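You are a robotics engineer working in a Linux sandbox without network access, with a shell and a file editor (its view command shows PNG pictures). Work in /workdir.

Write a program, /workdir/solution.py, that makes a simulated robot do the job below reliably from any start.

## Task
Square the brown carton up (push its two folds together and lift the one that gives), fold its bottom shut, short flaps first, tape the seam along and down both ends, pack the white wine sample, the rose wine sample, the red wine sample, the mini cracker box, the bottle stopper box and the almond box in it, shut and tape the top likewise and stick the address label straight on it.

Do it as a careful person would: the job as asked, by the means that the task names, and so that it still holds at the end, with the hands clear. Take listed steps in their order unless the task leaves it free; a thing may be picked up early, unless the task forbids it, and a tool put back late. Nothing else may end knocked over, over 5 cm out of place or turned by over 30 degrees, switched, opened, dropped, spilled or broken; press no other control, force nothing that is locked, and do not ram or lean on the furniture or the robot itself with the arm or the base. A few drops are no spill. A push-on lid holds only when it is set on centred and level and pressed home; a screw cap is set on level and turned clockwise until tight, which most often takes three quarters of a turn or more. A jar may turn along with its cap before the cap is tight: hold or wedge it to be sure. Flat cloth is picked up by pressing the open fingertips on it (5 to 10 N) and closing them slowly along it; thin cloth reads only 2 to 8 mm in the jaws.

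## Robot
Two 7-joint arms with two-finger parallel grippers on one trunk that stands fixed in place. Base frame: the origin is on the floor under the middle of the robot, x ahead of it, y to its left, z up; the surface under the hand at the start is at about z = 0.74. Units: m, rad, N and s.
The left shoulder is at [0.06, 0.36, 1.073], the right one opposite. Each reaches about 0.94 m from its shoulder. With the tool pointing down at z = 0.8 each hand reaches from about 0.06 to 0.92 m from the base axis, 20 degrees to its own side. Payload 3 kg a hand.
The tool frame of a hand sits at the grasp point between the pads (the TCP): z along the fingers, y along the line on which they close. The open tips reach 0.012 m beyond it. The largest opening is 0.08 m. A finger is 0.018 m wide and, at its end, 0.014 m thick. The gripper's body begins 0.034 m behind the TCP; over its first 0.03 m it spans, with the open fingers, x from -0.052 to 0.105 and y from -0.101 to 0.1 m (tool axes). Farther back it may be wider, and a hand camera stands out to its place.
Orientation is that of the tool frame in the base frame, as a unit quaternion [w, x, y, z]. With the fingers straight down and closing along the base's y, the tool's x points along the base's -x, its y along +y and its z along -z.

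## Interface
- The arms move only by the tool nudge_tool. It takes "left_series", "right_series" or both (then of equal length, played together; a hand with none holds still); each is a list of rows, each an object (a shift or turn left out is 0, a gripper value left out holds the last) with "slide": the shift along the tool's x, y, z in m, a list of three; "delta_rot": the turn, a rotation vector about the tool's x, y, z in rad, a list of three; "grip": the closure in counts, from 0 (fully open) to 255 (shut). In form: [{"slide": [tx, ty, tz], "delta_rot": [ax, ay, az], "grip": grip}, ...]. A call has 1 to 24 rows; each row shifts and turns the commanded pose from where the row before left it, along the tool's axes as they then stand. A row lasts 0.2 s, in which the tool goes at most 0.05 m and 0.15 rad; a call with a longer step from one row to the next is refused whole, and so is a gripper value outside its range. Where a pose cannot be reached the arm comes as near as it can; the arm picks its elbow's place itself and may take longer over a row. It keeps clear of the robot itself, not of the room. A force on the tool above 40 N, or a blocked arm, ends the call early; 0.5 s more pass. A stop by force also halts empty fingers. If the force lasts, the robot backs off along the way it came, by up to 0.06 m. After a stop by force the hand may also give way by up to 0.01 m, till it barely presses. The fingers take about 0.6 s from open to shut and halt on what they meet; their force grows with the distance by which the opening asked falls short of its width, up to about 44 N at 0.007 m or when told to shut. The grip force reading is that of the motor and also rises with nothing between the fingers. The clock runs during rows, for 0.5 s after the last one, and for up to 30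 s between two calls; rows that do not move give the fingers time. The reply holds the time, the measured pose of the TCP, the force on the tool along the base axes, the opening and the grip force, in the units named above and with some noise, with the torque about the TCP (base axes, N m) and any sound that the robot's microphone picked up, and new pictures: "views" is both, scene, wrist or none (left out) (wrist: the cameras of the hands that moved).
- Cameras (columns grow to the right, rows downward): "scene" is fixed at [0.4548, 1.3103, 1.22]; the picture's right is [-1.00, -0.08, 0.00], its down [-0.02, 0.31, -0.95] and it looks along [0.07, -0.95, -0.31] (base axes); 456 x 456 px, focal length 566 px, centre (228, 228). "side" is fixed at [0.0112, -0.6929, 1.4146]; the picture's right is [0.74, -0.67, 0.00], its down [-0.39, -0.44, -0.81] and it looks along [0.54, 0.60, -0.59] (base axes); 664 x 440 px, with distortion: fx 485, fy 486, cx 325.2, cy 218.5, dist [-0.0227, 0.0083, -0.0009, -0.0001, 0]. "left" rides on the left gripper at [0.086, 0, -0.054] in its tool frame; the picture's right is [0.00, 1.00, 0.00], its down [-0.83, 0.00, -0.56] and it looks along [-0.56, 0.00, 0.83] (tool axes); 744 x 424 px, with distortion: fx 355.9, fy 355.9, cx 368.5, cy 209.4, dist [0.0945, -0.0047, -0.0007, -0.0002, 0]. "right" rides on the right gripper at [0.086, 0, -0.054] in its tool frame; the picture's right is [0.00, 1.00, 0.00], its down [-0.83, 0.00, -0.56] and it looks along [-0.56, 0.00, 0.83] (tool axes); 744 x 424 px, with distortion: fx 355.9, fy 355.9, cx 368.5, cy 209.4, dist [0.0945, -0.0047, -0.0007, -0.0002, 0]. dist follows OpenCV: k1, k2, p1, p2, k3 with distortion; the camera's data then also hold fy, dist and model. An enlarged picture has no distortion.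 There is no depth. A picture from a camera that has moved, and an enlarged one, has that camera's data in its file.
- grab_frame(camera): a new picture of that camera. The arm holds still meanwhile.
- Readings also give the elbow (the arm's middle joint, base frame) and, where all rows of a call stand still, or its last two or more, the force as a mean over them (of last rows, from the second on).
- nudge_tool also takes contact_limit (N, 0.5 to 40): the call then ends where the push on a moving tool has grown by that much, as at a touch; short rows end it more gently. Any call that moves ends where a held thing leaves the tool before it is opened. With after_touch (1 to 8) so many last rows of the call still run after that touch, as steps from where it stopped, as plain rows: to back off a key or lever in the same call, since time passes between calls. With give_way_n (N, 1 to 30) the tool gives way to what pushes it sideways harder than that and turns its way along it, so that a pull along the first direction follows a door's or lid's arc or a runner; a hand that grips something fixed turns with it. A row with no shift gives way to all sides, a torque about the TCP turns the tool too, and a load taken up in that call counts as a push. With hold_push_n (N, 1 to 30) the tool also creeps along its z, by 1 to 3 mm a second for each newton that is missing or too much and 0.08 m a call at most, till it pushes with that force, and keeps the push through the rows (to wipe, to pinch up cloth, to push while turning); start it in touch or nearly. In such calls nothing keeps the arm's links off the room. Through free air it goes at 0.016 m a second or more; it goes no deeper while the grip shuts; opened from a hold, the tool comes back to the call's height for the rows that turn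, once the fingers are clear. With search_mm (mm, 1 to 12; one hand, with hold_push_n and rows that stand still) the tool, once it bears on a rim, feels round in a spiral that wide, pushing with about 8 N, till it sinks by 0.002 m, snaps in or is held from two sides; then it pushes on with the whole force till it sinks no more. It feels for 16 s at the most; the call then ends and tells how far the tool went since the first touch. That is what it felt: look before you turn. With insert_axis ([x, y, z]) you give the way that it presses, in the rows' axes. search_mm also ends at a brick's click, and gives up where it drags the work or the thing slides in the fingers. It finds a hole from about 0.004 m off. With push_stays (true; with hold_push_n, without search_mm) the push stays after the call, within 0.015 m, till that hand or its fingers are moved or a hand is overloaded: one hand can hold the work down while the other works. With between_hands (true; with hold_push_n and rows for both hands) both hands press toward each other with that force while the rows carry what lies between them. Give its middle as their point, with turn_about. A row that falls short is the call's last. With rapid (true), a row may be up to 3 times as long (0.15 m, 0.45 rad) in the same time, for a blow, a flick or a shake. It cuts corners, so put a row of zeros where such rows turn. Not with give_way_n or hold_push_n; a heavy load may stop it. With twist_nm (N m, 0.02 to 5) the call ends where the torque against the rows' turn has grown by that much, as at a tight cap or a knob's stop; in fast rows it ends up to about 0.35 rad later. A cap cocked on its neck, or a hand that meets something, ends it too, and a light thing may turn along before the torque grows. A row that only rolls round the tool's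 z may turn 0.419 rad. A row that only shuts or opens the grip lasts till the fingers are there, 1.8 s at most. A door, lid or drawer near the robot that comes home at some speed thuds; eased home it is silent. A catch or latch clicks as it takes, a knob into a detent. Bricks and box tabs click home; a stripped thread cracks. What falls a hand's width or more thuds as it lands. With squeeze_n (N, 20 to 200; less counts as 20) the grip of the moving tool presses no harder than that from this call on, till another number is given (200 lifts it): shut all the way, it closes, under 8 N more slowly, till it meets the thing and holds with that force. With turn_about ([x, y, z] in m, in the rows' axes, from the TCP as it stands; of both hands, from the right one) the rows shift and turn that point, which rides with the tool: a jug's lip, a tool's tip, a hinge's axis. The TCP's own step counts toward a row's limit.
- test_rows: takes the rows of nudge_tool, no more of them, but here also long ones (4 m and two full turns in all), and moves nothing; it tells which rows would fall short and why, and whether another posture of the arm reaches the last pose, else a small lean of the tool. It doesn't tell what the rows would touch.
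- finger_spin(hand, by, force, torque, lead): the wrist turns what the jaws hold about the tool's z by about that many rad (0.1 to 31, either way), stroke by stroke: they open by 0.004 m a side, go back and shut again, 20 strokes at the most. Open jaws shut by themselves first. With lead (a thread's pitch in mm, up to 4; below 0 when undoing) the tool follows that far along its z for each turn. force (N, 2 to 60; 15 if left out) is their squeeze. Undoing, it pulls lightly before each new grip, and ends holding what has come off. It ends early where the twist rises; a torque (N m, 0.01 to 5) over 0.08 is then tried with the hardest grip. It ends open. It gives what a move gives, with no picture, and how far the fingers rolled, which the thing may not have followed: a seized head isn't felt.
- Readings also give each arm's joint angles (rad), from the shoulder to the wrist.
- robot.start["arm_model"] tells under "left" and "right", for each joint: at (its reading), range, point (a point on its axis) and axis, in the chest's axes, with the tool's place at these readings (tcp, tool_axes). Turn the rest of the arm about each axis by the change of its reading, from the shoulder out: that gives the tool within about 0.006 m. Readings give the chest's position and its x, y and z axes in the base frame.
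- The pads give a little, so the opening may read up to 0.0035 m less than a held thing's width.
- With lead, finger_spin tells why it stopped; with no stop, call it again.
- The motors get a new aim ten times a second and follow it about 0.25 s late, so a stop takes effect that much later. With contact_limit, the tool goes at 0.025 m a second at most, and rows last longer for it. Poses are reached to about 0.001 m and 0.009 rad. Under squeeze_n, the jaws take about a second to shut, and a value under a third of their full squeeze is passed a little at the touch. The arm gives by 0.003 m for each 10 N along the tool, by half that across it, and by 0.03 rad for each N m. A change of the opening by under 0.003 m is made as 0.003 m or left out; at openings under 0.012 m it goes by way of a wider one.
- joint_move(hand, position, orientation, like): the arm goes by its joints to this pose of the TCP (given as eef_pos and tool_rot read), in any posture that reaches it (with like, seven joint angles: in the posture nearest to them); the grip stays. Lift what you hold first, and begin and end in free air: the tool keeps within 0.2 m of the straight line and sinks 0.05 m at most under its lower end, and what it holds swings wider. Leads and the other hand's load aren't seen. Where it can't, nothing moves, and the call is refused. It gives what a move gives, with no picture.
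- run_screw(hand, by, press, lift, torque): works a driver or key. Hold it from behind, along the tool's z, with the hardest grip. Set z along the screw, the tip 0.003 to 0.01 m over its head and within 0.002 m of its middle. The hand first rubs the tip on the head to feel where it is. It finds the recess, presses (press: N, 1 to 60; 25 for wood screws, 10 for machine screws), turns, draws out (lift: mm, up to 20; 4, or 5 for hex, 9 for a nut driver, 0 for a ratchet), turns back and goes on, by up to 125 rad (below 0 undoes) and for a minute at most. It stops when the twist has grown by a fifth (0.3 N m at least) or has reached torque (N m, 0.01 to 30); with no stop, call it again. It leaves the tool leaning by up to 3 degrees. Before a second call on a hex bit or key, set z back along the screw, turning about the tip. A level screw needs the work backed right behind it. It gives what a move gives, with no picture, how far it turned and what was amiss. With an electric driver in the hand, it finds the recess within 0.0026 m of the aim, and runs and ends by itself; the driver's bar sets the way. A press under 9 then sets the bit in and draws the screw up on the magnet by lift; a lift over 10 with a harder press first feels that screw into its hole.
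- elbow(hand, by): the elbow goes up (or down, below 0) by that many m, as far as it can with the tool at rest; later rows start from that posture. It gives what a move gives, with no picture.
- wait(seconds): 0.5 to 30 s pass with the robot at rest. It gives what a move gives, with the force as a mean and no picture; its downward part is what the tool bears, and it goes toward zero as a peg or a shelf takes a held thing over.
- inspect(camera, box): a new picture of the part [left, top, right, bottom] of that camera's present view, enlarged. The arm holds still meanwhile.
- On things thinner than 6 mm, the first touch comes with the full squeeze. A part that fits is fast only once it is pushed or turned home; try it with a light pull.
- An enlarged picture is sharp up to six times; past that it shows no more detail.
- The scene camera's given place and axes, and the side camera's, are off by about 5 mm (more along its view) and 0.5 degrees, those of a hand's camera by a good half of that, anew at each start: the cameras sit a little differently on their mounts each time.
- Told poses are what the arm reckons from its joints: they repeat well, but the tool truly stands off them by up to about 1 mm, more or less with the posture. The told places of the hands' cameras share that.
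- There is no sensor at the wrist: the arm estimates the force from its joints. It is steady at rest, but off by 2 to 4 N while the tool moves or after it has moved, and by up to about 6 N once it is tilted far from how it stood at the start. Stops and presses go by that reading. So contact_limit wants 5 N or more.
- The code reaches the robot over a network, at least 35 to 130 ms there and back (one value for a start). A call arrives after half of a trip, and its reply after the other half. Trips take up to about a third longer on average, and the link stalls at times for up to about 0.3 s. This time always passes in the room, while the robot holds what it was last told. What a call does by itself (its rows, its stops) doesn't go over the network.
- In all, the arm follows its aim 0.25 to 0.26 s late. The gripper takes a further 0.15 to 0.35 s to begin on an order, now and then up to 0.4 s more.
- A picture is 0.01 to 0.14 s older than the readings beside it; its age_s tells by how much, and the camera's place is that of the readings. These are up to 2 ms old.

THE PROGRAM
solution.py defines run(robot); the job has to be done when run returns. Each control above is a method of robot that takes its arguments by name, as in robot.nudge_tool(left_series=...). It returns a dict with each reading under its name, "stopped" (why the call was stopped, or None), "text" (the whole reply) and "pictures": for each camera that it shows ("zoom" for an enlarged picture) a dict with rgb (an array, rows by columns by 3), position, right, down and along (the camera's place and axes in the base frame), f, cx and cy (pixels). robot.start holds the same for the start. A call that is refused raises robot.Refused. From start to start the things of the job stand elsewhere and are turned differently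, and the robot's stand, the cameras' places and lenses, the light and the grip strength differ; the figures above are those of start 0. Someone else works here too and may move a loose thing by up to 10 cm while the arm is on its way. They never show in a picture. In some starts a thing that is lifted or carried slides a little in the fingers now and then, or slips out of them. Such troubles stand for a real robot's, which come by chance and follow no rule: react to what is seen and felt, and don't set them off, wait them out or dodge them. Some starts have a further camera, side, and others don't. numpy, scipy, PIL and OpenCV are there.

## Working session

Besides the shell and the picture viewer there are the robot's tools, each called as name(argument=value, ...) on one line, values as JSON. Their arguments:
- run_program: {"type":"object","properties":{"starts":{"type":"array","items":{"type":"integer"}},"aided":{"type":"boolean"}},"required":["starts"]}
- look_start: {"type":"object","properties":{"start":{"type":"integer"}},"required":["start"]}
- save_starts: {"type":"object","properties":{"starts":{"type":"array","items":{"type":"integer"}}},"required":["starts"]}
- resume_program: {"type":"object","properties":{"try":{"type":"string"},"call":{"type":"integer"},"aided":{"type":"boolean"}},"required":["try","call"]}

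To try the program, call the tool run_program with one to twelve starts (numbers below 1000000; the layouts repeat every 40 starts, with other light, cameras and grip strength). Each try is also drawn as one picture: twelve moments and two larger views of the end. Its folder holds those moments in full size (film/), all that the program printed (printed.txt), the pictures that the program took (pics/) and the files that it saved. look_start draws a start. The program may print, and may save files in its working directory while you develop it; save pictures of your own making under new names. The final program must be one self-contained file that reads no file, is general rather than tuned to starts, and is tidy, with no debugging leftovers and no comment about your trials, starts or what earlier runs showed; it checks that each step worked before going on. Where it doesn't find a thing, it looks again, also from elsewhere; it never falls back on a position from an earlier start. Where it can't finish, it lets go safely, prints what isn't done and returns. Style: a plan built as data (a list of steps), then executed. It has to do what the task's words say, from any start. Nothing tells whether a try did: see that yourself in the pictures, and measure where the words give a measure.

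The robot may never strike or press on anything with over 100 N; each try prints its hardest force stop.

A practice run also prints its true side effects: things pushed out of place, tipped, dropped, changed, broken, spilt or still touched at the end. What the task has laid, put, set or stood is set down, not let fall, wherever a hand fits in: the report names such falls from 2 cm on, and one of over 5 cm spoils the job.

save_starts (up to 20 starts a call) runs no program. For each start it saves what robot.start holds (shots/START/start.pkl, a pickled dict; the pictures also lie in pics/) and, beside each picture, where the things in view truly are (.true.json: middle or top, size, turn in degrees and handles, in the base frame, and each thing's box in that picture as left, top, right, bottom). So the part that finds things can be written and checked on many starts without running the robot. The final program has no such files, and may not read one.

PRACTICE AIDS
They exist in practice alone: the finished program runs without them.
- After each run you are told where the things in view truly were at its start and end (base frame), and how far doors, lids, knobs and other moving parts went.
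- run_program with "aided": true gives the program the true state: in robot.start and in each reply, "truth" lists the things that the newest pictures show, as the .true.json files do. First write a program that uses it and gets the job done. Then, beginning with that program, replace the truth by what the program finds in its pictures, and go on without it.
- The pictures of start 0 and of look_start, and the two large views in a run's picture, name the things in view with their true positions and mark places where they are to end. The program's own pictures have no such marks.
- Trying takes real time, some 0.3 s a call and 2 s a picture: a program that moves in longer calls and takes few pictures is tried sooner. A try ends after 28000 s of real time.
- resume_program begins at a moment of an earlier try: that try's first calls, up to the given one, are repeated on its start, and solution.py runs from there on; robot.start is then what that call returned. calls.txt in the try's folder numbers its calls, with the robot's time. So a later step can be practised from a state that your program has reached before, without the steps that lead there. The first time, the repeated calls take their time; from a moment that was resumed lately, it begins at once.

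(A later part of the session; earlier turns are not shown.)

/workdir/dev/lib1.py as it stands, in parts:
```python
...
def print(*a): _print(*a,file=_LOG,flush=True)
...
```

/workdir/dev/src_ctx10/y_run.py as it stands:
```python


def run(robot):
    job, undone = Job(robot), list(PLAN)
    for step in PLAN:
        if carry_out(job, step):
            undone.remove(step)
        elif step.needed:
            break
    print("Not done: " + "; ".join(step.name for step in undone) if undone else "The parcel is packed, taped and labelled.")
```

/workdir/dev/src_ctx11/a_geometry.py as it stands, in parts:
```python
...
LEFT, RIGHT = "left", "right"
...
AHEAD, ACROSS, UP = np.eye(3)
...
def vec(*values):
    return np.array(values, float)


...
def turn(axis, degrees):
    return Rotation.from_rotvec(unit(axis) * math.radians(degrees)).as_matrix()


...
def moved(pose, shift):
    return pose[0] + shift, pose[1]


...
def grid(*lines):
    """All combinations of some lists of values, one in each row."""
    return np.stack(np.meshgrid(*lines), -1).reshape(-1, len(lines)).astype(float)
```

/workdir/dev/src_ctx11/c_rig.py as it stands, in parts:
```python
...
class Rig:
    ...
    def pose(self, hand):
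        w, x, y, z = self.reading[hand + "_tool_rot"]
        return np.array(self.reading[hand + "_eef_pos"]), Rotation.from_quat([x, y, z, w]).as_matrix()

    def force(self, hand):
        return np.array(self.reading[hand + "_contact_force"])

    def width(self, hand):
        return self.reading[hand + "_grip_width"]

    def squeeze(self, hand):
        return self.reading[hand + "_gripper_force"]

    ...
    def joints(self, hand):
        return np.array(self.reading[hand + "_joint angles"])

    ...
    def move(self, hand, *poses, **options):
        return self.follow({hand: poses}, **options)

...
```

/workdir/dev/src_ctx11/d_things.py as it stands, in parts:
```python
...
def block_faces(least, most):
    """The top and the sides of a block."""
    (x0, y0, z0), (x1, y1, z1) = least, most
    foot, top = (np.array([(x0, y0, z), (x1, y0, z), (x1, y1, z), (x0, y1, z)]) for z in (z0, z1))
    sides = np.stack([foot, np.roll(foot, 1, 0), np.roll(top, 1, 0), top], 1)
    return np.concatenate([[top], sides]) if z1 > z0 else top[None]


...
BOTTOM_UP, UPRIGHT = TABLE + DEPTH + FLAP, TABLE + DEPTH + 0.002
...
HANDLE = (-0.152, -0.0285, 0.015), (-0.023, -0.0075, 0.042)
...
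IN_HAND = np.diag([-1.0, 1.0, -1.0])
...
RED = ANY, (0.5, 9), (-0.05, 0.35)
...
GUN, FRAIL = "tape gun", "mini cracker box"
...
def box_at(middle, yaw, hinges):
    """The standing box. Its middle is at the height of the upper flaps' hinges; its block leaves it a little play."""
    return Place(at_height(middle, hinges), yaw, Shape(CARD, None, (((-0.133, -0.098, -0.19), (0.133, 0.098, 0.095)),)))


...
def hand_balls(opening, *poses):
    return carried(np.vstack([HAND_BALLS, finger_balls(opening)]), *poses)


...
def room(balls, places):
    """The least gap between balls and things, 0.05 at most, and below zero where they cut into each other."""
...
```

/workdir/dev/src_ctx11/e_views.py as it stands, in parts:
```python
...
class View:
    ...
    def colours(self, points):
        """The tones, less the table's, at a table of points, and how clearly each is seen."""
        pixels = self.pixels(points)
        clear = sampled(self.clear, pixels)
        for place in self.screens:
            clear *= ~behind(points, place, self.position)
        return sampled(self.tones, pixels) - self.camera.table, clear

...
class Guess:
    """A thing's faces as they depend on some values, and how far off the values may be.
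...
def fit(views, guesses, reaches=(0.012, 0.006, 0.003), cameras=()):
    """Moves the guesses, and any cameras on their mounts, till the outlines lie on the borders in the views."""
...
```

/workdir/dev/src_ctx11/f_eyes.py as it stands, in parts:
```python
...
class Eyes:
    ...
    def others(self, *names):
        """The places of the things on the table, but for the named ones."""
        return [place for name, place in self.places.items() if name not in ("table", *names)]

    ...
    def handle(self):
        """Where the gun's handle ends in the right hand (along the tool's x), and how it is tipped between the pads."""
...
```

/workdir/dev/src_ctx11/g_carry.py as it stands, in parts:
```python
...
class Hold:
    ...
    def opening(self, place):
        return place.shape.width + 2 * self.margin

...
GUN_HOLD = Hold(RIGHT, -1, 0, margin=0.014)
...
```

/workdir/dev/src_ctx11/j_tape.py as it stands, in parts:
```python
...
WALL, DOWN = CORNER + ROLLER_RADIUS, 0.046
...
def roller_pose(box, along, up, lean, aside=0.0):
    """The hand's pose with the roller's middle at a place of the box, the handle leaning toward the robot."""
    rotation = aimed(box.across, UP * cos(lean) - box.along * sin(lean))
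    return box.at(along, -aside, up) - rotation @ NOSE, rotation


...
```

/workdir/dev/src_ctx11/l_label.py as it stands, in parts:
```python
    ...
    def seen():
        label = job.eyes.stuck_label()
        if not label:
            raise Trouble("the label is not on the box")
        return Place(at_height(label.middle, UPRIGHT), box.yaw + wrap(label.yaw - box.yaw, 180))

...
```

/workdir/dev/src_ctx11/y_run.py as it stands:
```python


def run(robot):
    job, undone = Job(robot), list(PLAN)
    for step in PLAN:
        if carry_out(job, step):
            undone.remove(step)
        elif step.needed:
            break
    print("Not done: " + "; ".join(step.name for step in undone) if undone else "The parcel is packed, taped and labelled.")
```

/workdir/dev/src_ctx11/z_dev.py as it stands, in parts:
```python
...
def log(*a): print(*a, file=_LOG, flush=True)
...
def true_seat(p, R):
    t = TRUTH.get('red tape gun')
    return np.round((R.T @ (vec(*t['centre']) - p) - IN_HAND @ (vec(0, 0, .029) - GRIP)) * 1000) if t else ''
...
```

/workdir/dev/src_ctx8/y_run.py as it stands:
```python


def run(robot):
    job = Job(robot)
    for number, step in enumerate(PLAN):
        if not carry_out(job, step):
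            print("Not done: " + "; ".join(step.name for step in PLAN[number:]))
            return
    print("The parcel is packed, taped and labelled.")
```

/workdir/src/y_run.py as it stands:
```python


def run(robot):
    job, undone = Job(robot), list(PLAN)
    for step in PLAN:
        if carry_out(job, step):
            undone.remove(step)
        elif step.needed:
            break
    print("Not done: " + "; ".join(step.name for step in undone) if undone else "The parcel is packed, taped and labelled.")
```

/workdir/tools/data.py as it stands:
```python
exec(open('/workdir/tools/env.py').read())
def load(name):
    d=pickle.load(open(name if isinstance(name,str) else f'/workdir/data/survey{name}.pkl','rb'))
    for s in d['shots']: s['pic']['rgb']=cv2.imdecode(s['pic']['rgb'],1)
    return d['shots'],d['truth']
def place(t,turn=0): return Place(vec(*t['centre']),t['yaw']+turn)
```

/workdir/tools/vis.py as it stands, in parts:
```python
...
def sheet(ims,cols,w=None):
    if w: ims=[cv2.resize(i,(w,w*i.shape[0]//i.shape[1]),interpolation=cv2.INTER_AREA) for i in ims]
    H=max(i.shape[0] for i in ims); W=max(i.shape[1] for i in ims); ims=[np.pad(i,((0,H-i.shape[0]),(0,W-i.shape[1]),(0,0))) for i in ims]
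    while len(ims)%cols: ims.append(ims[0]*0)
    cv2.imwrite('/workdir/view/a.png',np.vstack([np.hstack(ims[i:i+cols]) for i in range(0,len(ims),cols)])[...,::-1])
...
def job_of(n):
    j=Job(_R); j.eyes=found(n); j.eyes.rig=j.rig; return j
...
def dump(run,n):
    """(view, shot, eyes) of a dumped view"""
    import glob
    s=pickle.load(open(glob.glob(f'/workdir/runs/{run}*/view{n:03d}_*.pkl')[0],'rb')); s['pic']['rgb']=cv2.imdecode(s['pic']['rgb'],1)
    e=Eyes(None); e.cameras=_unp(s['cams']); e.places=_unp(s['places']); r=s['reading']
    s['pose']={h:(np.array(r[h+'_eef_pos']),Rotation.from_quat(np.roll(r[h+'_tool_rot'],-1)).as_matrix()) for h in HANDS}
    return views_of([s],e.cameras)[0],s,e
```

```bash
cd /workdir
cat src/b_arm.py | sed -n 40,85p; grep -n -E " 29[0-3]\.| 31[0-6]\." runs/082_start43/calls.txt | cut -c1-100; cat tools/build.py | head -40
```

```text
        """Postures near q that reach the pose, easing off the joint limits, and what each misses it by."""
        for _ in range(rounds):
            p, rotation, points, axes = self.chain(q)
            error = np.hstack([pose[0] - p, 0.3 * to_rotvec(pose[1] @ rotation.transpose(0, 2, 1))])
            jacobian = np.concatenate([np.cross(axes, p[:, None] - points), 0.3 * axes], 2)
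            damping = 1e-4 + 0.3 * (error ** 2).sum(1)
            square = jacobian.transpose(0, 2, 1) @ jacobian + damping[:, None, None] * np.eye(6)
            ease = 0.2 * np.sign(self.low + self.high - 2 * q) * np.maximum(0, 0.4 - self.play(q))
            rest = error - np.einsum("nji,nj->ni", jacobian, ease)
            step = ease + (jacobian @ np.linalg.solve(square, rest[..., None]))[..., 0]
            q = np.clip(q + step, self.low, self.high)
        return q, np.linalg.norm(error, axis=1)

    def balls(self, q):
        """The middles of balls that fill the forearm from the elbow on, the wrist's housing and the hand."""
        p, rotation, points, axes = self.chain(q)
        elbow, wrist = points[:, 3], points[:, 5]
        forearm = [elbow + (wrist - elbow) * share for share in np.linspace(0, 1, 6)]
        hand = [p - rotation[:, :, 2] * back for back in (0.24, 0.17, 0.1)]
        return np.stack(forearm + [wrist + 0.085 * axes[:, 5]] + hand, 1)

    def comfort(self, q, miss, others):
        """Above zero for postures that reach with play at the joints and keep off the table and the other arm."""
        balls = self.balls(q)[:, :7]
        x, y, z = balls[:, 0].T
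        lacking = [1.05 - z, 0.16 - self.side * y, -0.12 - x, 0.27 - np.hypot(x, y), TABLE + 0.125 - balls[..., 2].min(1)]
        cramped = (4, 3, 3, 3, 6) @ np.maximum(lacking, 0)
        if others is not None:
            cramped += np.maximum(0, 0.19 - np.linalg.norm(balls[:, :6, None] - others, axis=3).min((1, 2))) * 6
        return np.minimum(self.play(q).min(1), 0.45) - cramped - 100 * np.maximum(0, miss - 0.001)

    def plan(self, way, now=None, others=None):
        """The best posture in which to begin a way of poses, and its least comfort along the way."""
        q, miss = self.solve(self.seeds if now is None else np.vstack([now, self.seeds]), way[0], 30)
        score = self.comfort(q, miss, others)
        kept = np.argsort(-score)[:40]
        first, q, score = q[kept], q[kept], score[kept]
        for pose in in_steps(way, 0.08, 0.3):
            q, miss = self.solve(q, pose, 5)
            score = np.minimum(score, self.comfort(q, miss, others))
        effort = 0.02 * np.abs(first[:, [0, 2, 4]]).sum(1)
        if now is not None:
            effort += 0.01 * np.abs(first - now).sum(1)
        best = np.argmax(score - effort)
        return first[best], score[best]

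146:146 292.2 s nudge_tool
147:147 292.3 s grab_frame
155:155 311.1 s nudge_tool
156:156 311.2 s grab_frame
157:157 316.2 s nudge_tool
158:158 316.4 s grab_frame
"""build.py [RUN[_startN] STATE [FIRST]] [-l LAST] [-x exp.py]: dev solution.py; prints try and call for resume"""
import sys,glob,base64,pickle,re
a=sys.argv[1:]; last=None
if '-l' in a: i=a.index('-l'); last=a[i+1]; del a[i:i+2]
exp=''
if '-x' in a: i=a.index('-x'); exp=open(a[i+1]).read(); del a[i:i+2]
src=''.join(open(f).read() for f in sorted(glob.glob('/workdir/src/[a-z]_*.py')) if not f.endswith('y_run.py'))
state=first=None
if a:
    r,_,s=a[0].partition('_')
    d=glob.glob('/workdir/runs/%03d_start%s'%(int(r),s or '*'))[0]; raw=open(glob.glob(f'{d}/**/state_{a[1]}.pkl',recursive=True)[0],'rb').read()
    state=base64.b64encode(raw).decode(); first=a[2] if len(a)>2 else a[1]; clock=pickle.loads(raw)['clock']
    c=[l.split() for l in open(d+'/calls.txt') if re.match(r'\d+ ',l)]
    c=min((x for x in c if x[3]=='wait'),key=lambda x:abs(float(x[1])-clock)); print('try',d.split('/')[-1],'call',c[0],'(dt %.2f)'%(float(c[1])-clock))
open('/workdir/solution.py','w').write(src+exp+f'AFTER_TROUBLE={bool(a and re.match(r"t[0-9]",a[1]))}\nEXP={bool(exp)}\nSTATE={state!r}\nFIRST={first!r}\nLAST={last!r}\n')
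compile(open('/workdir/solution.py').read(),'s','exec')
```

```bash
cd /workdir && python3 - <<'E'
import glob,pickle
for f in sorted(glob.glob('runs/082_start43/view*_tape_r.pkl')):
    s=pickle.load(open(f,'rb'))
    if 292<s['reading']['clock']<293: print(s['places']['carton'])
E
cat > dev/x_far.py <<'E'
def heard(rig): return ''.join(x.split(':')[1] for x in rig.reading['text'].split('\n') if 'heard' in x)
def exp(job):
    rig = job.rig; box = box_at(vec(*BOXAT[:2], 0), BOXAT[2], BOTTOM_UP)
    rig.move(LEFT, moved(rig.aim[LEFT], -.006 * UP), pressing=True)
    def at(press, up, lean, wind=0):
        p, R = roller_pose(box, WALL - press, up, lean); return p, R @ turn(ACROSS, -4) @ turn(UP, wind)
    for grip in (200, 20, 0.0185):
        for wind, rows in ((0, 10), (2, 4), (4, 4), (4, 2), (8, 10), (8, 4)):
            rig.move(RIGHT, at(-.018, -DOWN, -5), pace=.02, pressing=True); h0 = heard(rig)
            rig.grip({RIGHT: grip * (grip < 1)}, squeeze=20 if grip == 20 else 200); f = rig.squeeze(RIGHT)
            rig.move(RIGHT, *(at(g, -DOWN, -5) for g in (-.01, -.004, 0, .004, .007)), *(at(.007, -DOWN + .04 * s, -5, wind * s) for s in np.arange(1, rows + 1) / rows), pace=.04, pressing=True)
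            h1 = heard(rig); w = rig.width(RIGHT); f1 = rig.squeeze(RIGHT); T = rig.pose(RIGHT)[1][:, 2] @ rig.reading['right_torque']
            rig.grip({RIGHT: 0}, squeeze=200)
            rig.move(RIGHT, at(.007, -.004, -5, wind + 4), pressing=True); h2 = heard(rig)
            rig.move(RIGHT, at(-.025, -.004, -5), pace=.01, pressing=True); h3 = heard(rig)
            log('RES', grip, '%.0f>%.0f' % (f, f1), 'wind', wind, 'rows', rows, 'w%.4f T%.2f' % (w, T), '|', h0, '|', h1, '|', h2, '|', h3)
        job.eyes.handle()
E
```

```text
{'__place': (array([0.53243125, 0.18367223, 0.927     ]), np.float64(3.619298536116437), 'box')}
```

```bash
cd /workdir && echo "BOXAT = 0.53243, 0.18367, 3.62" >> dev/x_far.py && python3 tools/build.py 82_43 tape -x dev/x_far.py
```

```text
try 082_start43 call 126 (dt 0.00)
```

resume_program(try="082_start43", call=146, aided=true)

```text
start 43: the program ran to its end; ended at 444 s after 113 calls; force stops 0; side effects: parcel back bottom is still touched; parcel front bottom is still touched; parcel gun is still touched; picture: runs/083_start43/film.png
truly, at the start (base frame, m): brown carton middle [0.574, 0.198, 0.742], turned -85.0 degrees; white wine sample middle [0.407, 0.44, 0.758], turned -103.0 degrees; brown carton inside top [0.529, 0.195, 0.828], turned -85.0 degrees; rose wine sample middle [0.773, 0.521, 0.758], turned 79.0 degrees; red wine sample middle [0.584, 0.409, 0.758], turned 122.0 degrees; mini cracker box middle [0.739, 0.39, 0.757], turned 109.0 degrees; bottle stopper box middle [0.624, 0.545, 0.756], turned -175.0 degrees; almond box middle [0.81, 0.28, 0.755], turned -96.0 degrees; address label middle [0.654, -0.342, 0.815], turned -85.0 degrees; brown carton back wall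 middle [0.588, 0.029, 0.752], turned to 178.0 degrees (shut 90.0, open 0.0); brown carton right wall middle [0.591, -0.006, 0.745], turned to 2.0 degrees (shut 90.0, open 0.0); brown carton left bottom flap middle [0.481, 0.226, 0.749], turned to 0.0 degrees (shut 90.0, open 0.0); brown carton back top flap middle [0.681, 0.037, 0.752], turned to 0.0 degrees (shut 90.0, open 0.0); brown carton right top flap middle [0.68, 0.002, 0.745], turned to -0.0 degrees (shut 90.0, open 0.0); red tape gun middle [0.625, -0.188, 0.769], turned 5.0 degrees; brown carton back bottom flap middle [0.494, 0.021, 0.752], turned to 0.0 degrees (shut 90.0, open 0.0)
truly, at the end (base frame, m): brown carton middle [0.528, 0.27, 0.876], turned -177.0 degrees; white wine sample middle [0.407, 0.44, 0.758], turned -103.0 degrees; brown carton inside top [0.533, 0.183, 0.921], turned -177.0 degrees; rose wine sample middle [0.773, 0.521, 0.758], turned 79.0 degrees; red wine sample middle [0.584, 0.409, 0.758], turned 122.0 degrees; mini cracker box middle [0.739, 0.39, 0.757], turned 109.0 degrees; bottle stopper box middle [0.624, 0.545, 0.756], turned -175.0 degrees; almond box middle [0.81, 0.28, 0.755], turned -96.0 degrees; address label middle [0.654, -0.342, 0.815], turned -85.0 degrees; brown carton back bottom flap middle [0.536, 0.14, 0.927], turned to 90.3 degrees (shut 90.0, open 0.0); brown carton front bottom flap middle [0.531, 0.227, 0.927], turned to 90.3 degrees (shut 90.0, open 0.0); brown carton right bottom flap middle [0.455, 0.179, 0.923], turned to 90.0 degrees (shut 90.0, open 0.0); brown carton left bottom flap middle [0.612, 0.188, 0.923], turned to 90.0 degrees (shut 90.0, open 0.0); brown carton back wall middle [0.538, 0.097, 0.876], turned to 90.2 degrees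 (shut 90.0, open 0.0); brown carton right wall middle [0.411, 0.176, 0.876], turned to 89.8 degrees (shut 90.0, open 0.0); red tape gun middle [0.746, 0.191, 0.98], turned -124.0 degrees
truly, parts that move: brown carton back wall turns from 90 (shut) to 0 (open) degrees: 178 at the start, 45.4 to 178 on the way, 90.2 at the end; brown carton right wall turns from 90 (shut) to 0 (open) degrees: 2 at the start, 2 to 134.6 on the way, 89.8 at the end; brown carton left bottom flap turns from 90 (shut) to 0 (open) degrees: 0 at the start, 0 to 122.2 on the way, 90 at the end; brown carton back top flap turns from 90 (shut) to 0 (open) degrees: 0 at the start, 0 to 0.9 on the way, 0.9 at the end; brown carton right top flap turns from 90 (shut) to 0 (open) degrees: -0 at the start, -0 to -0 on the way, 0 at the end; brown carton back bottom flap turns from 90 (shut) to 0 (open) degrees: 0 at the start, -2.7 to 90.3 on the way, 90.3 at the end; brown carton right bottom flap turns from 90 (shut) to 0 (open) degrees: -0 at the start, -0 to 119 on the way, 90 at the end; brown carton left top flap turns from 90 (shut) to 0 (open) degrees: 0 at the start, 0 to 0 on the way, 0 at the end
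```

```bash
cd /workdir && grep -E "RES|handle|CRASH|Trouble" runs/083*/log.txt | cut -c1-150
```

```text
RES 200 22>22 wind 0 rows 10 w0.0226 T-0.48 |  |  rip |  rip | 
RES 200 22>22 wind 2 rows 4 w0.0229 T-0.65 |  snap |  rip |  rip | 
RES 200 22>22 wind 4 rows 4 w0.0237 T-0.59 |  snap |  rip |  | 
RES 200 22>22 wind 4 rows 2 w0.0237 T-0.58 |  snap |  rip |  | 
RES 200 22>22 wind 8 rows 10 w0.0252 T-0.72 |  snap |  rip |  | 
RES 200 22>22 wind 8 rows 4 w0.0252 T-0.65 |  snap |  |  | 
    handle -26.5 [-1.5 -0.1  1.4 -2.4 -0.1] 0.59 [-29.  -1.  -0.]
RES 20 22>22 wind 0 rows 10 w0.0226 T-0.51 |  |  |  | 
RES 20 22>22 wind 2 rows 4 w0.0229 T-0.71 |  |  |  | 
RES 20 22>22 wind 4 rows 4 w0.0237 T-0.63 |  |  |  | 
RES 20 22>22 wind 4 rows 2 w0.0241 T-0.52 |  |  |  | 
RES 20 22>22 wind 8 rows 10 w0.0252 T-0.85 |  |  |  | 
RES 20 21>22 wind 8 rows 4 w0.0252 T-0.73 |  |  |  | 
    handle -26.0 [-43.9   0.3   1.6  -3.9  -0.2] 0.68 [-54.  -1.  -1.]
RES 0.0185 14>14 wind 0 rows 10 w0.0229 T-0.24 |  |  |  | 
RES 0.0185 14>14 wind 2 rows 4 w0.0237 T-0.27 |  |  |  | 
RES 0.0185 13>22 wind 4 rows 4 w0.0241 T-0.54 |  |  |  | 
RES 0.0185 13>22 wind 4 rows 2 w0.0241 T-0.31 |  |  |  | 
RES 0.0185 13>22 wind 8 rows 10 w0.0255 T-0.66 |  |  |  | 
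RES 0.0185 13>22 wind 8 rows 4 w0.0255 T-0.77 |  |  |  | 
    handle -26.3 [-50.2   0.3   1.1  -6.3  -0.3] 0.50 [-80.  -1.   2.]
```

```bash
cd /workdir && cat > dev/x_near.py <<'E'
def heard(rig): return ''.join(x.split(':')[1] for x in rig.reading['text'].split('\n') if 'heard' in x)
def exp(job):
    rig = job.rig; box = box_at(vec(*BOXAT[:2], 0), BOXAT[2], BOTTOM_UP); S = [0]
    rig.move(LEFT, moved(rig.aim[LEFT], -.004 * UP), pressing=True)
    def at(press, up, lean, wind=0):
        p, R = roller_pose(box, -WALL + press, up, lean); return p - S[0] * R[:, 0], R @ turn(ACROSS, -3) @ turn(UP, -wind)
    def T(): return rig.pose(RIGHT)[1][:, 2] @ rig.reading['right_torque']
    rig.move(RIGHT, at(0.005, .016, 50), at(-.008, .01, 55), pace=.008, pressing=True)
    for lean, p0, p1 in ((55, 7, 7), (55, 7, 12), (65, 5, 7), (65, 7, 10), (75, 4, 5), (75, 6, 8), (85, 3, 4), (85, 5, 6)):
        try:
            rig.move(RIGHT, at(-.02, .01, lean), at(-.008, -.004, lean), pace=.02, pressing=True); h0 = heard(rig); T0 = T(); F0 = rig.force(RIGHT)
            rig.move(RIGHT, at(0, -.004, lean), at(p0 / 1000, -.004, lean), at(p0 / 1000, -.003, lean), at(p1 / 1000, -DOWN, lean), pace=.006, pressing=True)
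            h1 = heard(rig); w = rig.width(RIGHT); T1 = T(); F1 = rig.force(RIGHT); q = rig.joints(RIGHT); P = rig.pose(RIGHT)[0]
            rig.move(RIGHT, at(p1 / 1000 + .003, -DOWN - .002, lean, 3), pressing=True); h2 = heard(rig)
            rig.move(RIGHT, at(-.02, -DOWN, lean), pace=.01, pressing=True); h3 = heard(rig)
            log('RES', lean, p0, p1, 'w%.4f T%.2f>%.2f' % (w, T0, T1), np.round(F1 - F0, 1), '|', h0, '|', h1, '|', h2, '|', h3, np.round(P, 3), np.round(q, 2))
        except Trouble as e: log('RES', lean, e)
        job.eyes.handle(); S[0] = true_seat(*rig.pose(RIGHT))[0] / 1000
BOXAT = 0.53243, 0.18367, 3.62
E
python3 tools/build.py 82_43 tape -x dev/x_near.py
```

```text
try 082_start43 call 126 (dt 0.00)
```

resume_program(try="082_start43", call=157, aided=true)

```text
start 43: the program ran to its end; ended at 374 s after 43 calls; force stops 0; side effects: parcel front bottom is still touched; parcel gun is still touched; picture: runs/084_start43/film.png
truly, at the start (base frame, m): brown carton middle [0.574, 0.198, 0.742], turned -85.0 degrees; white wine sample middle [0.407, 0.44, 0.758], turned -103.0 degrees; brown carton inside top [0.529, 0.195, 0.828], turned -85.0 degrees; rose wine sample middle [0.773, 0.521, 0.758], turned 79.0 degrees; red wine sample middle [0.584, 0.409, 0.758], turned 122.0 degrees; mini cracker box middle [0.739, 0.39, 0.757], turned 109.0 degrees; bottle stopper box middle [0.624, 0.545, 0.756], turned -175.0 degrees; almond box middle [0.81, 0.28, 0.755], turned -96.0 degrees; address label middle [0.654, -0.342, 0.815], turned -85.0 degrees; brown carton back wall middle [0.588, 0.029, 0.752], turned to 178.0 degrees (shut 90.0, open 0.0); brown carton right wall middle [0.591, -0.006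, 0.745], turned to 2.0 degrees (shut 90.0, open 0.0); brown carton left bottom flap middle [0.481, 0.226, 0.749], turned to 0.0 degrees (shut 90.0, open 0.0); brown carton back top flap middle [0.681, 0.037, 0.752], turned to 0.0 degrees (shut 90.0, open 0.0); brown carton right top flap middle [0.68, 0.002, 0.745], turned to -0.0 degrees (shut 90.0, open 0.0); red tape gun middle [0.625, -0.188, 0.769], turned 5.0 degrees; brown carton back bottom flap middle [0.494, 0.021, 0.752], turned to 0.0 degrees (shut 90.0, open 0.0)
truly, at the end (base frame, m): brown carton middle [0.53, 0.273, 0.876], turned -176.0 degrees; white wine sample middle [0.407, 0.44, 0.758], turned -103.0 degrees; brown carton inside top [0.536, 0.186, 0.921], turned -176.0 degrees; rose wine sample middle [0.773, 0.521, 0.758], turned 79.0 degrees; red wine sample middle [0.584, 0.409, 0.758], turned 122.0 degrees; mini cracker box middle [0.739, 0.39, 0.757], turned 109.0 degrees; bottle stopper box middle [0.624, 0.545, 0.756], turned -175.0 degrees; almond box middle [0.81, 0.28, 0.755], turned -96.0 degrees; address label middle [0.654, -0.342, 0.815], turned -85.0 degrees; brown carton front bottom flap middle [0.533, 0.23, 0.927], turned to 90.2 degrees (shut 90.0, open 0.0); red tape gun middle [0.245, 0.167, 0.939], turned 4.0 degrees; brown carton right bottom flap middle [0.458, 0.181, 0.923], turned to 90.0 degrees (shut 90.0, open 0.0); brown carton back bottom flap middle [0.539, 0.142, 0.927], turned to 90.1 degrees (shut 90.0, open 0.0); brown carton left bottom flap middle [0.615, 0.191, 0.923], turned to 90.0 degrees (shut 90.0, open 0.0); brown carton right wall middle [0.415, 0.178, 0.876], turned to 89.8 degrees (shut 90.0, open 0.0); brown carton front top flap middle [0.531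, 0.271, 0.783], turned to 2.1 degrees (shut 90.0, open 0.0)
truly, parts that move: brown carton back wall turns from 90 (shut) to 0 (open) degrees: 178 at the start, 90.2 to 178 on the way, 90.2 at the end; brown carton right wall turns from 90 (shut) to 0 (open) degrees: 2 at the start, 2 to 89.8 on the way, 89.8 at the end; brown carton left bottom flap turns from 90 (shut) to 0 (open) degrees: 0 at the start, 0 to 90 on the way, 90 at the end; brown carton back top flap turns from 90 (shut) to 0 (open) degrees: 0 at the start, 0 to 0 on the way, 0 at the end; brown carton right top flap turns from 90 (shut) to 0 (open) degrees: -0 at the start, -0 to -0 on the way, -0 at the end; brown carton back bottom flap turns from 90 (shut) to 0 (open) degrees: 0 at the start, 0 to 90.3 on the way, 90.1 at the end; brown carton front bottom flap turns from 90 (shut) to 0 (open) degrees: 90.3 at the start, 90 to 90.3 on the way, 90.2 at the end; brown carton right bottom flap turns from 90 (shut) to 0 (open) degrees: 90 at the start, 89.9 to 90 on the way, 90 at the end
```

```bash
cd /workdir && grep -E "RES|handle|CRASH|Trouble" runs/084*/log.txt | cut -c1-190
```

```text
RES 55 7 7 w0.0233 T0.22>0.60 [-2.6 -0.4  0.3] |  |  |  |  [0.281 0.155 1.009] [-0.36  0.28  1.36  2.52  2.42  0.93 -0.82]
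    handle -16.5 [-11.4  -2.4   1.   12.    4.1] 0.57 [-3. -7.  4.]
RES 55 7 12 w0.0248 T0.41>0.18 [ 0.8 -0.2  0.6] |  |  |  |  [0.284 0.155 1.011] [-0.37  0.3   1.37  2.51  2.4   0.92 -0.83]
    handle -17.0 [-12.9  -0.3   0.8  14.5   0.3] 0.56 [-3. -7.  3.]
RES 65 5 7 w0.0248 T0.22>0.29 [-0.9 -0.1  1. ] |  |  |  |  [0.259 0.153 0.985] [-0.79 -0.29  1.87  2.61  2.63  1.29 -0.69]
    handle -17.3 [-14.1  -0.1   1.4  14.3   1. ] 0.58 [-4. -7.  4.]
RES 65 7 10 w0.0248 T0.12>0.16 [-0.3 -2.5 -0.2] |  |  |  |  [0.261 0.154 0.987] [-0.24  0.31  1.25  2.55  2.48  0.98 -1.09]
    handle -17.5 [-15.3  -0.6   1.7  15.6   0.6] 0.58 [-4. -7.  3.]
RES 75 4 5 w0.0252 T0.28>0.14 [ 2.  -0.4  1.3] |  |  |  |  [0.241 0.153 0.959] [-0.11  0.4   1.14  2.57  2.5   1.03 -1.38]
    handle -17.5 [-15.   -1.2   1.8  15.3   1.5] 0.60 [-4. -7.  3.]
RES 75 6 8 w0.0252 T0.24>0.30 [ 1.4 -1.1 -0.1] |  |  |  |  [0.243 0.153 0.959] [-0.13  0.42  1.15  2.57  2.5   1.02 -1.4 ]
    handle -17.3 [-14.8  -1.1   1.7  15.3   1.4] 0.60 [-4. -7.  4.]
RES 85 3 4 w0.0252 T0.24>0.25 [ 0.2 -0.4  0.4] |  |  |  |  [0.229 0.151 0.929] [-0.01  0.5   1.02  2.57  2.5   1.09 -1.66]
    handle -17.5 [-15.   -1.5   1.9  14.    2.9] 0.71 [-4. -7.  3.]
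RES 85 5 6 w0.0233 T0.32>0.64 [-2.9 -0.3  1.9] |  |  rip, rip |  |  [0.228 0.152 0.929] [-0.02  0.5   1.03  2.57  2.49  1.08 -1.65]
    handle -17.0 [-12.5  -0.9   2.2   8.7   4. ] 0.70 [-3. -5.  3.]
```

```bash
cd /workdir
cat > /tmp/v.py <<'E'
exec(open('/workdir/tools/vis.py').read())
import glob
ims=[]
for run,ts in (('082_start43',(265,292,316)),('082_start1',(913,))):
  for t in ts:
    f=min(glob.glob(f'/workdir/runs/{run}/view*_tape_r.pkl'),key=lambda f:abs(pickle.load(open(f,'rb'))['reading']['clock']-t-.3))
    ims.append(dump(run,int(f.split('view')[1][:3]))[0].picture['rgb'])
sheet(ims,2,500)
E
python3 /tmp/v.py
```

```text
(no output)
```

View /workdir/view/a.png

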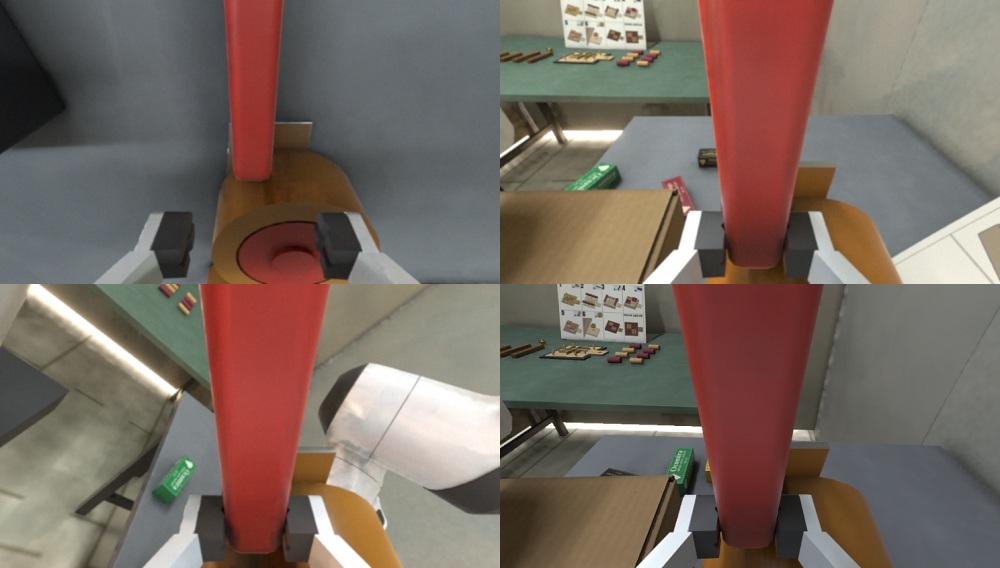

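```bash
cd /workdir && cat > /tmp/v.py <<'E'
exec(open('/workdir/tools/vis.py').read())
import glob
ims=[];seen=set();idx={}
for d in sorted(glob.glob('/workdir/runs/0[78]*_start*'))[::-1]:
    s=int(d.split('start')[1]); run=d.split('/')[-1]
    if int(run[:3])>82: continue
    for f in sorted(glob.glob(d+'/view*_tape*_r.pkl')):
        r=pickle.load(open(f,'rb'))['reading']
        if 0.018<r['right_grip_width']<0.026:
            idx.setdefault(run,[]).append(int(f.split('view')[1][:3]))
            if r['right_eef_pos'][0]>0.68 and r['right_eef_pos'][2]>0.9 and s not in seen:
                seen.add(s); ims.append(dump(run,int(f.split('view')[1][:3]))[0].picture['rgb'][220:424,380:640])
pickle.dump(idx,open('/workdir/data/handle_idx.pkl','wb')); print(sum(map(len,idx.values())))
sheet(ims,6,165)
out=[]
for n in range(30):
    j=job_of(n); g=j.eyes.places[GUN]; o=j.eyes.others(GUN)
    out.append((n,*[round(1000*room(hand_balls(GUN_HOLD.opening(g),moved(GUN_HOLD.pose(g),-d*UP)),o)) for d in (0,.006,.012)]))
print([o for o in out if o[-1]<8])
E
python3 /tmp/v.py; grep -n -E '"label"|HAND_BALLS =|def finger_balls' -A3 src/d_things.py | head -40
```

```text
633
[(2, 2, -4, -10), (3, 8, 3, -1), (7, 5, 0, -5), (10, 10, 5, 2), (15, 8, 3, -1), (16, 8, 3, -1), (17, 8, 3, -1), (21, 6, 1, -3), (22, 8, 3, -1), (23, 6, 1, -4), (25, 8, 3, -1), (26, 8, 3, 0), (27, 8, 3, -1)]
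136:    "label": [Shape(PAPER, block_faces((-0.0575, -0.0385, 0.075), (0.0575, 0.0385, 0.075)),
137-                    (((-0.034, -0.06, 0), (0.086, 0.06, 0.075)), ((-0.057, -0.038, 0.07), (0, 0.038, 0.075))),
138-                    range(-80, 81, 10))],
139-    FRAIL: lying((ANY, (0, 0.33), (0.55, 9)), 0.085, 0.042, 0.034),
--
176:HAND_BALLS = np.array(
177-    [(0, y, z, 0.023) for y in np.linspace(-0.082, 0.082, 9) for z in (-0.057, -0.09)]
178-    + [(0.0845, 0, -0.054, 0.02), (0.05, 0, -0.085, 0.015), (-0.036, 0, -0.052, 0.018), (0, -0.065, -0.118, 0.025)]
179-    + [(0, 0, z, 0.046) for z in (-0.13, -0.17, -0.21, -0.25)])
--
182:def finger_balls(opening):
183-    return np.array([(0, side * (opening / 2 + out), z, 0.009) for side in (1, -1)
184-                     for out, z in ((0.007, 0.003), (0.009, -0.01), (0.013, -0.022), (0.017, -0.034))])
185-
```

View /workdir/view/a.png

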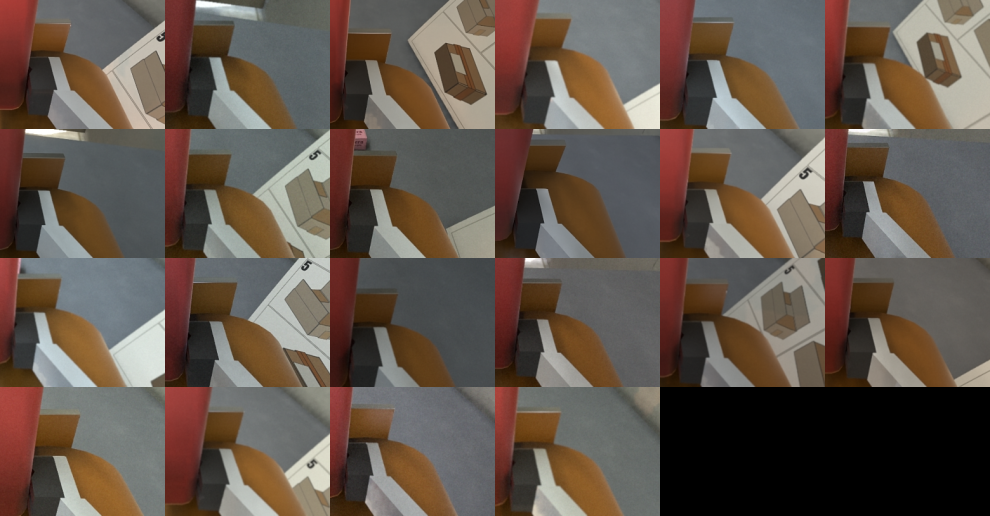

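```bash
cd /workdir && grep -n -E "GRIP|GUN_HOLD|gun_suits|gripped" src/[a-y]*.py | cut -c1-170; sed -n 1,189p src/e_views.py | grep -n -E "def |class |\"\"\"" | cut -c1-150; grep -n -E "^(RED|CARD|PAPER|ANY|AMBER)" src/d_things.py; sed -n '/^def gun_parking/,/^def move_thing/p;/^def move_thing/,/^$/p' src/m_layout.py
```

```text
src/d_things.py:101:GRIP, HANDLE_END = vec(-0.036, -0.018, 0.043), vec(-0.135, -0.018, 0.027)
src/d_things.py:121:                 range(0, 360, 5), 0.7, GRIP, 0.022, vec(0.02, 0, 0.056))
src/f_eyes.py:253:        handle = (block_faces(*HANDLE) - GRIP) @ IN_HAND
src/g_carry.py:60:GUN_HOLD = Hold(RIGHT, -1, 0, margin=0.014)
src/g_carry.py:69:GUN_HOLDS = [GUN_HOLD, *sorted((hold for hold in MOVING_HOLDS if not hold.offset), key=lambda hold: hold.hand == LEFT)]
src/j_tape.py:7:NOSE = IN_HAND @ (ROLLER - GRIP)
src/j_tape.py:9:GUN_BALLS = np.array([(*IN_HAND @ (vec(x, y, 0.029) - GRIP), radius) for x, y, radius in
src/j_tape.py:93:def gun_suits(job, gun, *more):
src/j_tape.py:95:    return GUN_HOLD.suits(job.rig, gun, [*job.eyes.others(GUN), *more], ready_pose(job.spot))
src/j_tape.py:103:        if gun.shape is FLAT_GUN and room(busy, [gun]) > 0.002 and gun_suits(job, gun, job.spot):
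src/j_tape.py:131:    change = job.eyes.handle() - job.gripped
src/j_tape.py:133:    job.held = GUN, replace(GUN_HOLD, offset=-0.045 * (slid < -0.009))  # farther than this the camera cannot follow it
src/j_tape.py:191:    if not take(job, GUN, [GUN_HOLD], ready_pose(box)):
src/j_tape.py:194:    job.gripped = end if abs(end + 0.016) < 0.005 else -0.016, np.clip(tipped, -3, 3)
src/j_tape.py:196:    carry(job, *GUN_HOLD.onward(eyes.places[GUN], ready_pose(box)))
src/m_layout.py:41:    fetching = hand_balls(0.05, *GUN_HOLD.way(gun))
src/m_layout.py:80:def gun_parking(job, busy, hold=GUN_HOLD):
src/m_layout.py:88:                 and room(hand_balls(0.05, GUN_HOLD.pose(place)), others) > gap - 0.003 and gun_suits(job, place, job.spot)
src/m_layout.py:89:                 and (hold is GUN_HOLD or hold.level.suits(job.rig, place, others, hold.pose(now)))), None)
src/m_layout.py:94:    hold = first_hold(job, name, GUN_HOLDS if name == GUN else MOVING_HOLDS)
src/x_plan.py:11:        self.flat = self.spot = self.tube = self.gun_home = self.held = self.gripped = self.pinch = None
6:def tones(rgb):
7:    """Lightness, red against green and green against blue, all as logarithms."""
12:def likeness(colours, paint):
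13:    """From 0 to 1, how well tones lie in the ranges of any of a paint's colours."""
19:def sampled(image, pixels):
20:    """An image's values at a table of pixels, zero outside of it."""
25:class Camera:
26:    """What is learnt of a hand's camera: how it is shifted and turned on its mount, and the table's tones in it."""
31:class View:
32:    """A picture from a hand's camera. Its screens are the places of things that hide what lies behind them."""
34:    def __init__(self, camera, picture):
42:    def position(self):
46:    def axes(self):
49:    def pixels(self, points):
60:    def colours(self, points):
61:        """The tones, less the table's, at a table of points, and how clearly each is seen."""
68:    def hide(self, balls):
69:        """Marks what balls cover as not to be looked at."""
78:    def planes(self, faces):
79:        """For each edge of the faces, the normal of the plane through it and the camera."""
83:    def outline(self, faces):
84:        """Points on the faces' common outline: their edges, their places from the camera, and the way outward."""
96:    def shows(self, faces, index, paint):
97:        """Which points of one face, where it forms the outline, have its paint within and any other colour without."""
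103:    def borders(self, faces, paint, reach):
104:        """Where paint ends near the faces' outline: edges, rays in the camera's axes, and how sharply (0 to 1)."""
123:class Guess:
124:    """A thing's faces as they depend on some values, and how far off the values may be.
127:    """
136:def fit(views, guesses, reaches=(0.012, 0.006, 0.003), cameras=()):
137:    """Moves the guesses, and any cameras on their mounts, till the outlines lie on the borders in the views."""
143:    def gaps(guess, borders):
148:    def misfit(steps, reach):
165:class Chart:
166:    """A level grid over the table, with how much the views show a paint, or something else, at each point."""
168:    def __init__(self, views, paint, level, cell):
176:    def search(self, faces, yaws):
177:        """Score, middle and yaw at which the faces, seen from above, best cover the paint and leave none around."""
108:ANY = (-9, 9)
109:CARD = (-1.2, 0.7), (0.11, 0.36), (0.19, 0.52)
111:PAPER = (0.22, 9), (-0.08, 0.15), (-0.05, 0.25)
115:RED = ANY, (0.5, 9), (-0.05, 0.35)
def gun_parking(job, busy, hold=GUN_HOLD):
    """The gun's own place, or the nearest to it that is out of the way."""
    home, now, others = job.gun_home, job.eyes.places[GUN], job.eyes.others(GUN)
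    places = [Place(at_height(p, TABLE), p[2], FLAT_GUN)
              for p in grid(np.arange(0.38, 0.87, 0.02), np.arange(-0.7, -0.05, 0.02), range(-105, 106, 15))]
    places.sort(key=lambda place: np.linalg.norm(place.middle - home.middle) + 0.002 * abs(place.yaw))
    return next((place for place, gap in [(home, 0.003), *product(places, [0.012])]
                 if gun_fits(job, place, gap) and room(busy, [place]) > gap + 0.004
                 and room(hand_balls(0.05, GUN_HOLD.pose(place)), others) > gap - 0.003 and gun_suits(job, place, job.spot)
                 and (hold is GUN_HOLD or hold.level.suits(job.rig, place, others, hold.pose(now)))), None)


def move_thing(job, name, busy):
def move_thing(job, name, busy):
    """Sets a thing down where it is out of the way and easy to take. Tells whether there was a way to try that."""
    hold = first_hold(job, name, GUN_HOLDS if name == GUN else MOVING_HOLDS)
    place = hold and (gun_parking(job, busy, hold) if name == GUN else item_parking(job, name, hold, busy))
    if place and take(job, name, [hold], hold.level.pose(place)):
        put_at(job, replace(place, shape=job.eyes.places[name].shape))
    return bool(place)
```

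```bash
cd /workdir && cat > /tmp/h.py <<'E'
exec(open('/workdir/tools/vis.py').read())
idx=pickle.load(open('/workdir/data/handle_idx.pkl','rb'))
G=vec(-0.036, -0.018, 0.043)
res=[]
for run,N in idx.items():
    if int(run[:3])<79: continue
    for n in N[:12]:
        view,s,e=dump(run,n); p,rotation=s['pose'][RIGHT]; t=s['truth'].get('red tape gun')
        true=(rotation.T @ (vec(*t['centre']) - p) - IN_HAND @ (vec(0, 0, .029) - G))*1000
        if abs(true).max()>60: continue
        def held(points,values): return ((points-G)@IN_HAND @ (turn(UP, values[4]) @ turn(ACROSS, values[3])).T + values[:3]) @ rotation.T + p
        view.clear[:]=1
        guess=Guess(RED,lambda v:held(block_faces(*HANDLE),v),np.zeros(5),vec(0.001, 0.003, 0.003, 10, 2)); fit([view],[guess],(0.005,0.002,0.001))
        line=np.arange(-0.075,-0.02,0.00025); v=guess.values*(0,1,1,1,1)
        col=view.colours(held(grid(line,np.linspace(0.004,0.012,5),0.002),v).reshape(5,-1,3))[0].mean(0)
        edge=line[np.argmin(np.cumsum((col[:,2]>0.45)-.5))]
        res.append((run,n,*true,edge*1000,*guess.values[1:3]*1000,*guess.values[3:],*col[np.searchsorted(line,edge+.004)%len(line)]))
pickle.dump(res,open('/tmp/h.pkl','wb'))
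import itertools
for run,R in itertools.groupby(res,lambda r:r[0]):
    R=list(R); print(run[:3],run[9:],' '.join('%.0f:%.1f'%(r[2],r[5]+r[2]+45) for r in R),'| z',np.round(np.mean([r[7] for r in R]),1),np.round(np.percentile([r[-1] for r in R],[0,100]),2))
E
python3 /tmp/h.py
```

```text
082 8 1:25.6 -3:5.6 -5:3.6 -5:3.4 -8:-19.2 -0:7.9 1:9.7 0:7.5 -1:6.2 -3:-13.1 | z -1.3 [0.02 0.77]
082 6 -1:16.7 -1:7.5 -2:7.2 -1:6.5 -2:-12.7 -1:17.3 -60:-35.0 -60:-35.0 -0:19.5 0:8.3 -0:8.1 -0:7.3 | z 1.8 [0.14 0.79]
082 5 -0:8.1 0:8.5 -6:3.6 -7:2.6 -6:3.7 -6:-19.7 0:7.9 -0:7.8 0:8.5 0:6.9 0:8.0 | z -1.2 [0.48 0.81]
082 43 -0:21.6 1:8.1 1:8.6 1:7.8 -3:-11.3 0:15.5 1:8.5 -0:8.1 0:7.4 -2:-11.6 1:16.0 4:11.7 | z -1.1 [0.02 0.76]
082 2 1:17.7 1:8.5 1:8.2 1:7.9 1:-5.9 1:18.5 1:9.3 0:8.3 1:7.8 -1:7.4 | z -0.7 [0.57 0.75]
082 14 0:17.7 1:8.9 1:9.6 0:7.1 0:-10.7 -1:9.2 0:7.9 1:9.8 -0:6.8 -0:7.6 | z -1.1 [0.46 0.74]
082 13 -2:14.1 -1:5.9 -2:5.7 -2:4.7 -2:-15.1 -3:14.4 -2:4.5 -2:5.4 -2:5.1 -3:4.6 | z -1.2 [0.58 0.8 ]
082 11 2:17.5 1:8.5 0:8.0 1:7.6 2:-8.2 1:17.6 1:8.5 1:8.8 0:7.7 1:8.2 | z -0.8 [0.47 0.73]
082 10 -2:16.9 -3:11.4 -2:4.1 -3:3.7 -3:3.6 -3:-15.6 -2:14.2 -2:3.8 -2:4.5 -2:5.3 -3:4.0 | z -1.1 [0.63 0.83]
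082 1 1:7.0 3:8.5 2:8.5 -0:7.1 1:7.1 -0:24.4 2:8.0 1:8.1 1:8.0 2:8.4 3:9.1 -0:7.0 | z -1.4 [-0.01  0.74]
079 9 2:9.3 1:8.5 1:19.4 2:9.5 0:-7.7 3:10.6 3:13.9 2:9.6 1:8.9 2:9.8 | z -1.3 [0.48 0.69]
079 47 0:13.6 2:12.3 1:8.9 1:10.2 1:8.2 1:-5.6 1:18.1 | z -0.3 [0.5  0.78]
079 43 2:26.8 0:17.0 2:8.8 1:9.3 1:16.7 2:9.8 1:9.3 0:7.7 -1:-8.1 0:16.0 -0:11.7 1:8.9 | z -0.4 [0.02 0.73]
079 3 3:11.9 2:10.7 2:9.6 2:9.8 1:8.7 -0:-8.4 2:16.1 -1:7.3 -2:7.6 -1:7.5 -3:-12.8 2:17.5 | z -1.6 [0.48 0.82]
079 29 1:25.7 1:8.9 1:19.6 1:7.7 -6:-14.4 2:18.6 2:21.9 2:9.5 2:9.7 2:9.0 | z -0.6 [-0.04  0.68]
079 27 -1:4.0 -7:7.5 -7:6.3 -7:8.7 -8:-16.8 -1:4.3 -1:10.3 -1:8.2 -0:9.2 -2:10.2 | z 0.7 [0.53 0.77]
079 25 1:16.3 2:8.7 2:9.9 0:7.4 1:-8.4 2:15.4 2:9.8 2:10.0 2:8.7 1:8.5 | z 0.2 [0.54 0.78]
079 14 -0:17.3 1:9.3 1:8.3 0:7.0 0:-10.1 0:11.0 2:9.4 0:8.0 1:8.7 -1:7.3 1:8.2 0:8.3 | z -0.8 [0.46 0.77]
```

```bash
cd /workdir && grep -h "handle" runs/082_start5/log.txt | head -7;  grep -h "handle" runs/082_start8/log.txt | head -5; cat > /tmp/v.py <<'E'
exec(open('/workdir/tools/vis.py').read())
idx=pickle.load(open('/workdir/data/handle_idx.pkl','rb'))
sheet([dump(r,idx[r][k])[0].picture['rgb'][200:424,300:600] for r,k in (('082_start8',0),('082_start8',1),('082_start8',2),('082_start8',4))],4)
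E
python3 /tmp/v.py
```

```text
    handle -16.0 [-1.5 -0.5 -0.5 -1.2 -0. ] 0.82 [-0. -1. -1.]
    handle -16.8 [-0.9 -0.4 -1.2 -1.1 -0.3] 0.79 [ 0. -1. -1.]
    handle -20.5 [-8.8 -0.9  0.9 -1.1  0.1] 0.90 [-6. -2.  0.]
    handle -22.3 [-11.1  -1.4   1.   -0.3   0.8] 0.86 [-7. -1. -1.]
    handle -22.0 [-11.9  -0.4   1.4  -0.3   0.1] 0.88 [-6. -1. -1.]
    handle -22.3 [-11.5  -0.8   1.3  -0.6   0.6] 0.85 [-6. -0. -1.]
    handle -15.0 [-0.5 -0.4 -0.4 -1.2  0. ] 0.76 [ 0. -1.  0.]
    handle -14.5 [-0.7  0.7 -0.1 -0.4 -0.1] 0.72 [ 1. -1.  0.]
    handle -15.5 [-3.4  0.2  0.4  0.2  0.3] 0.83 [-3. -1.  3.]
    handle -18.3 [-6.3  0.7  0.5 -0.1  1. ] 0.79 [-5. -2.  1.]
    handle -19.0 [-9.3  0.8  1.8  0.   0.1] 0.83 [-5. -0.  2.]
    handle -20.5 [-10.1  -0.    1.6   0.1   4.1] 0.83 [-8. -3.  1.]
```

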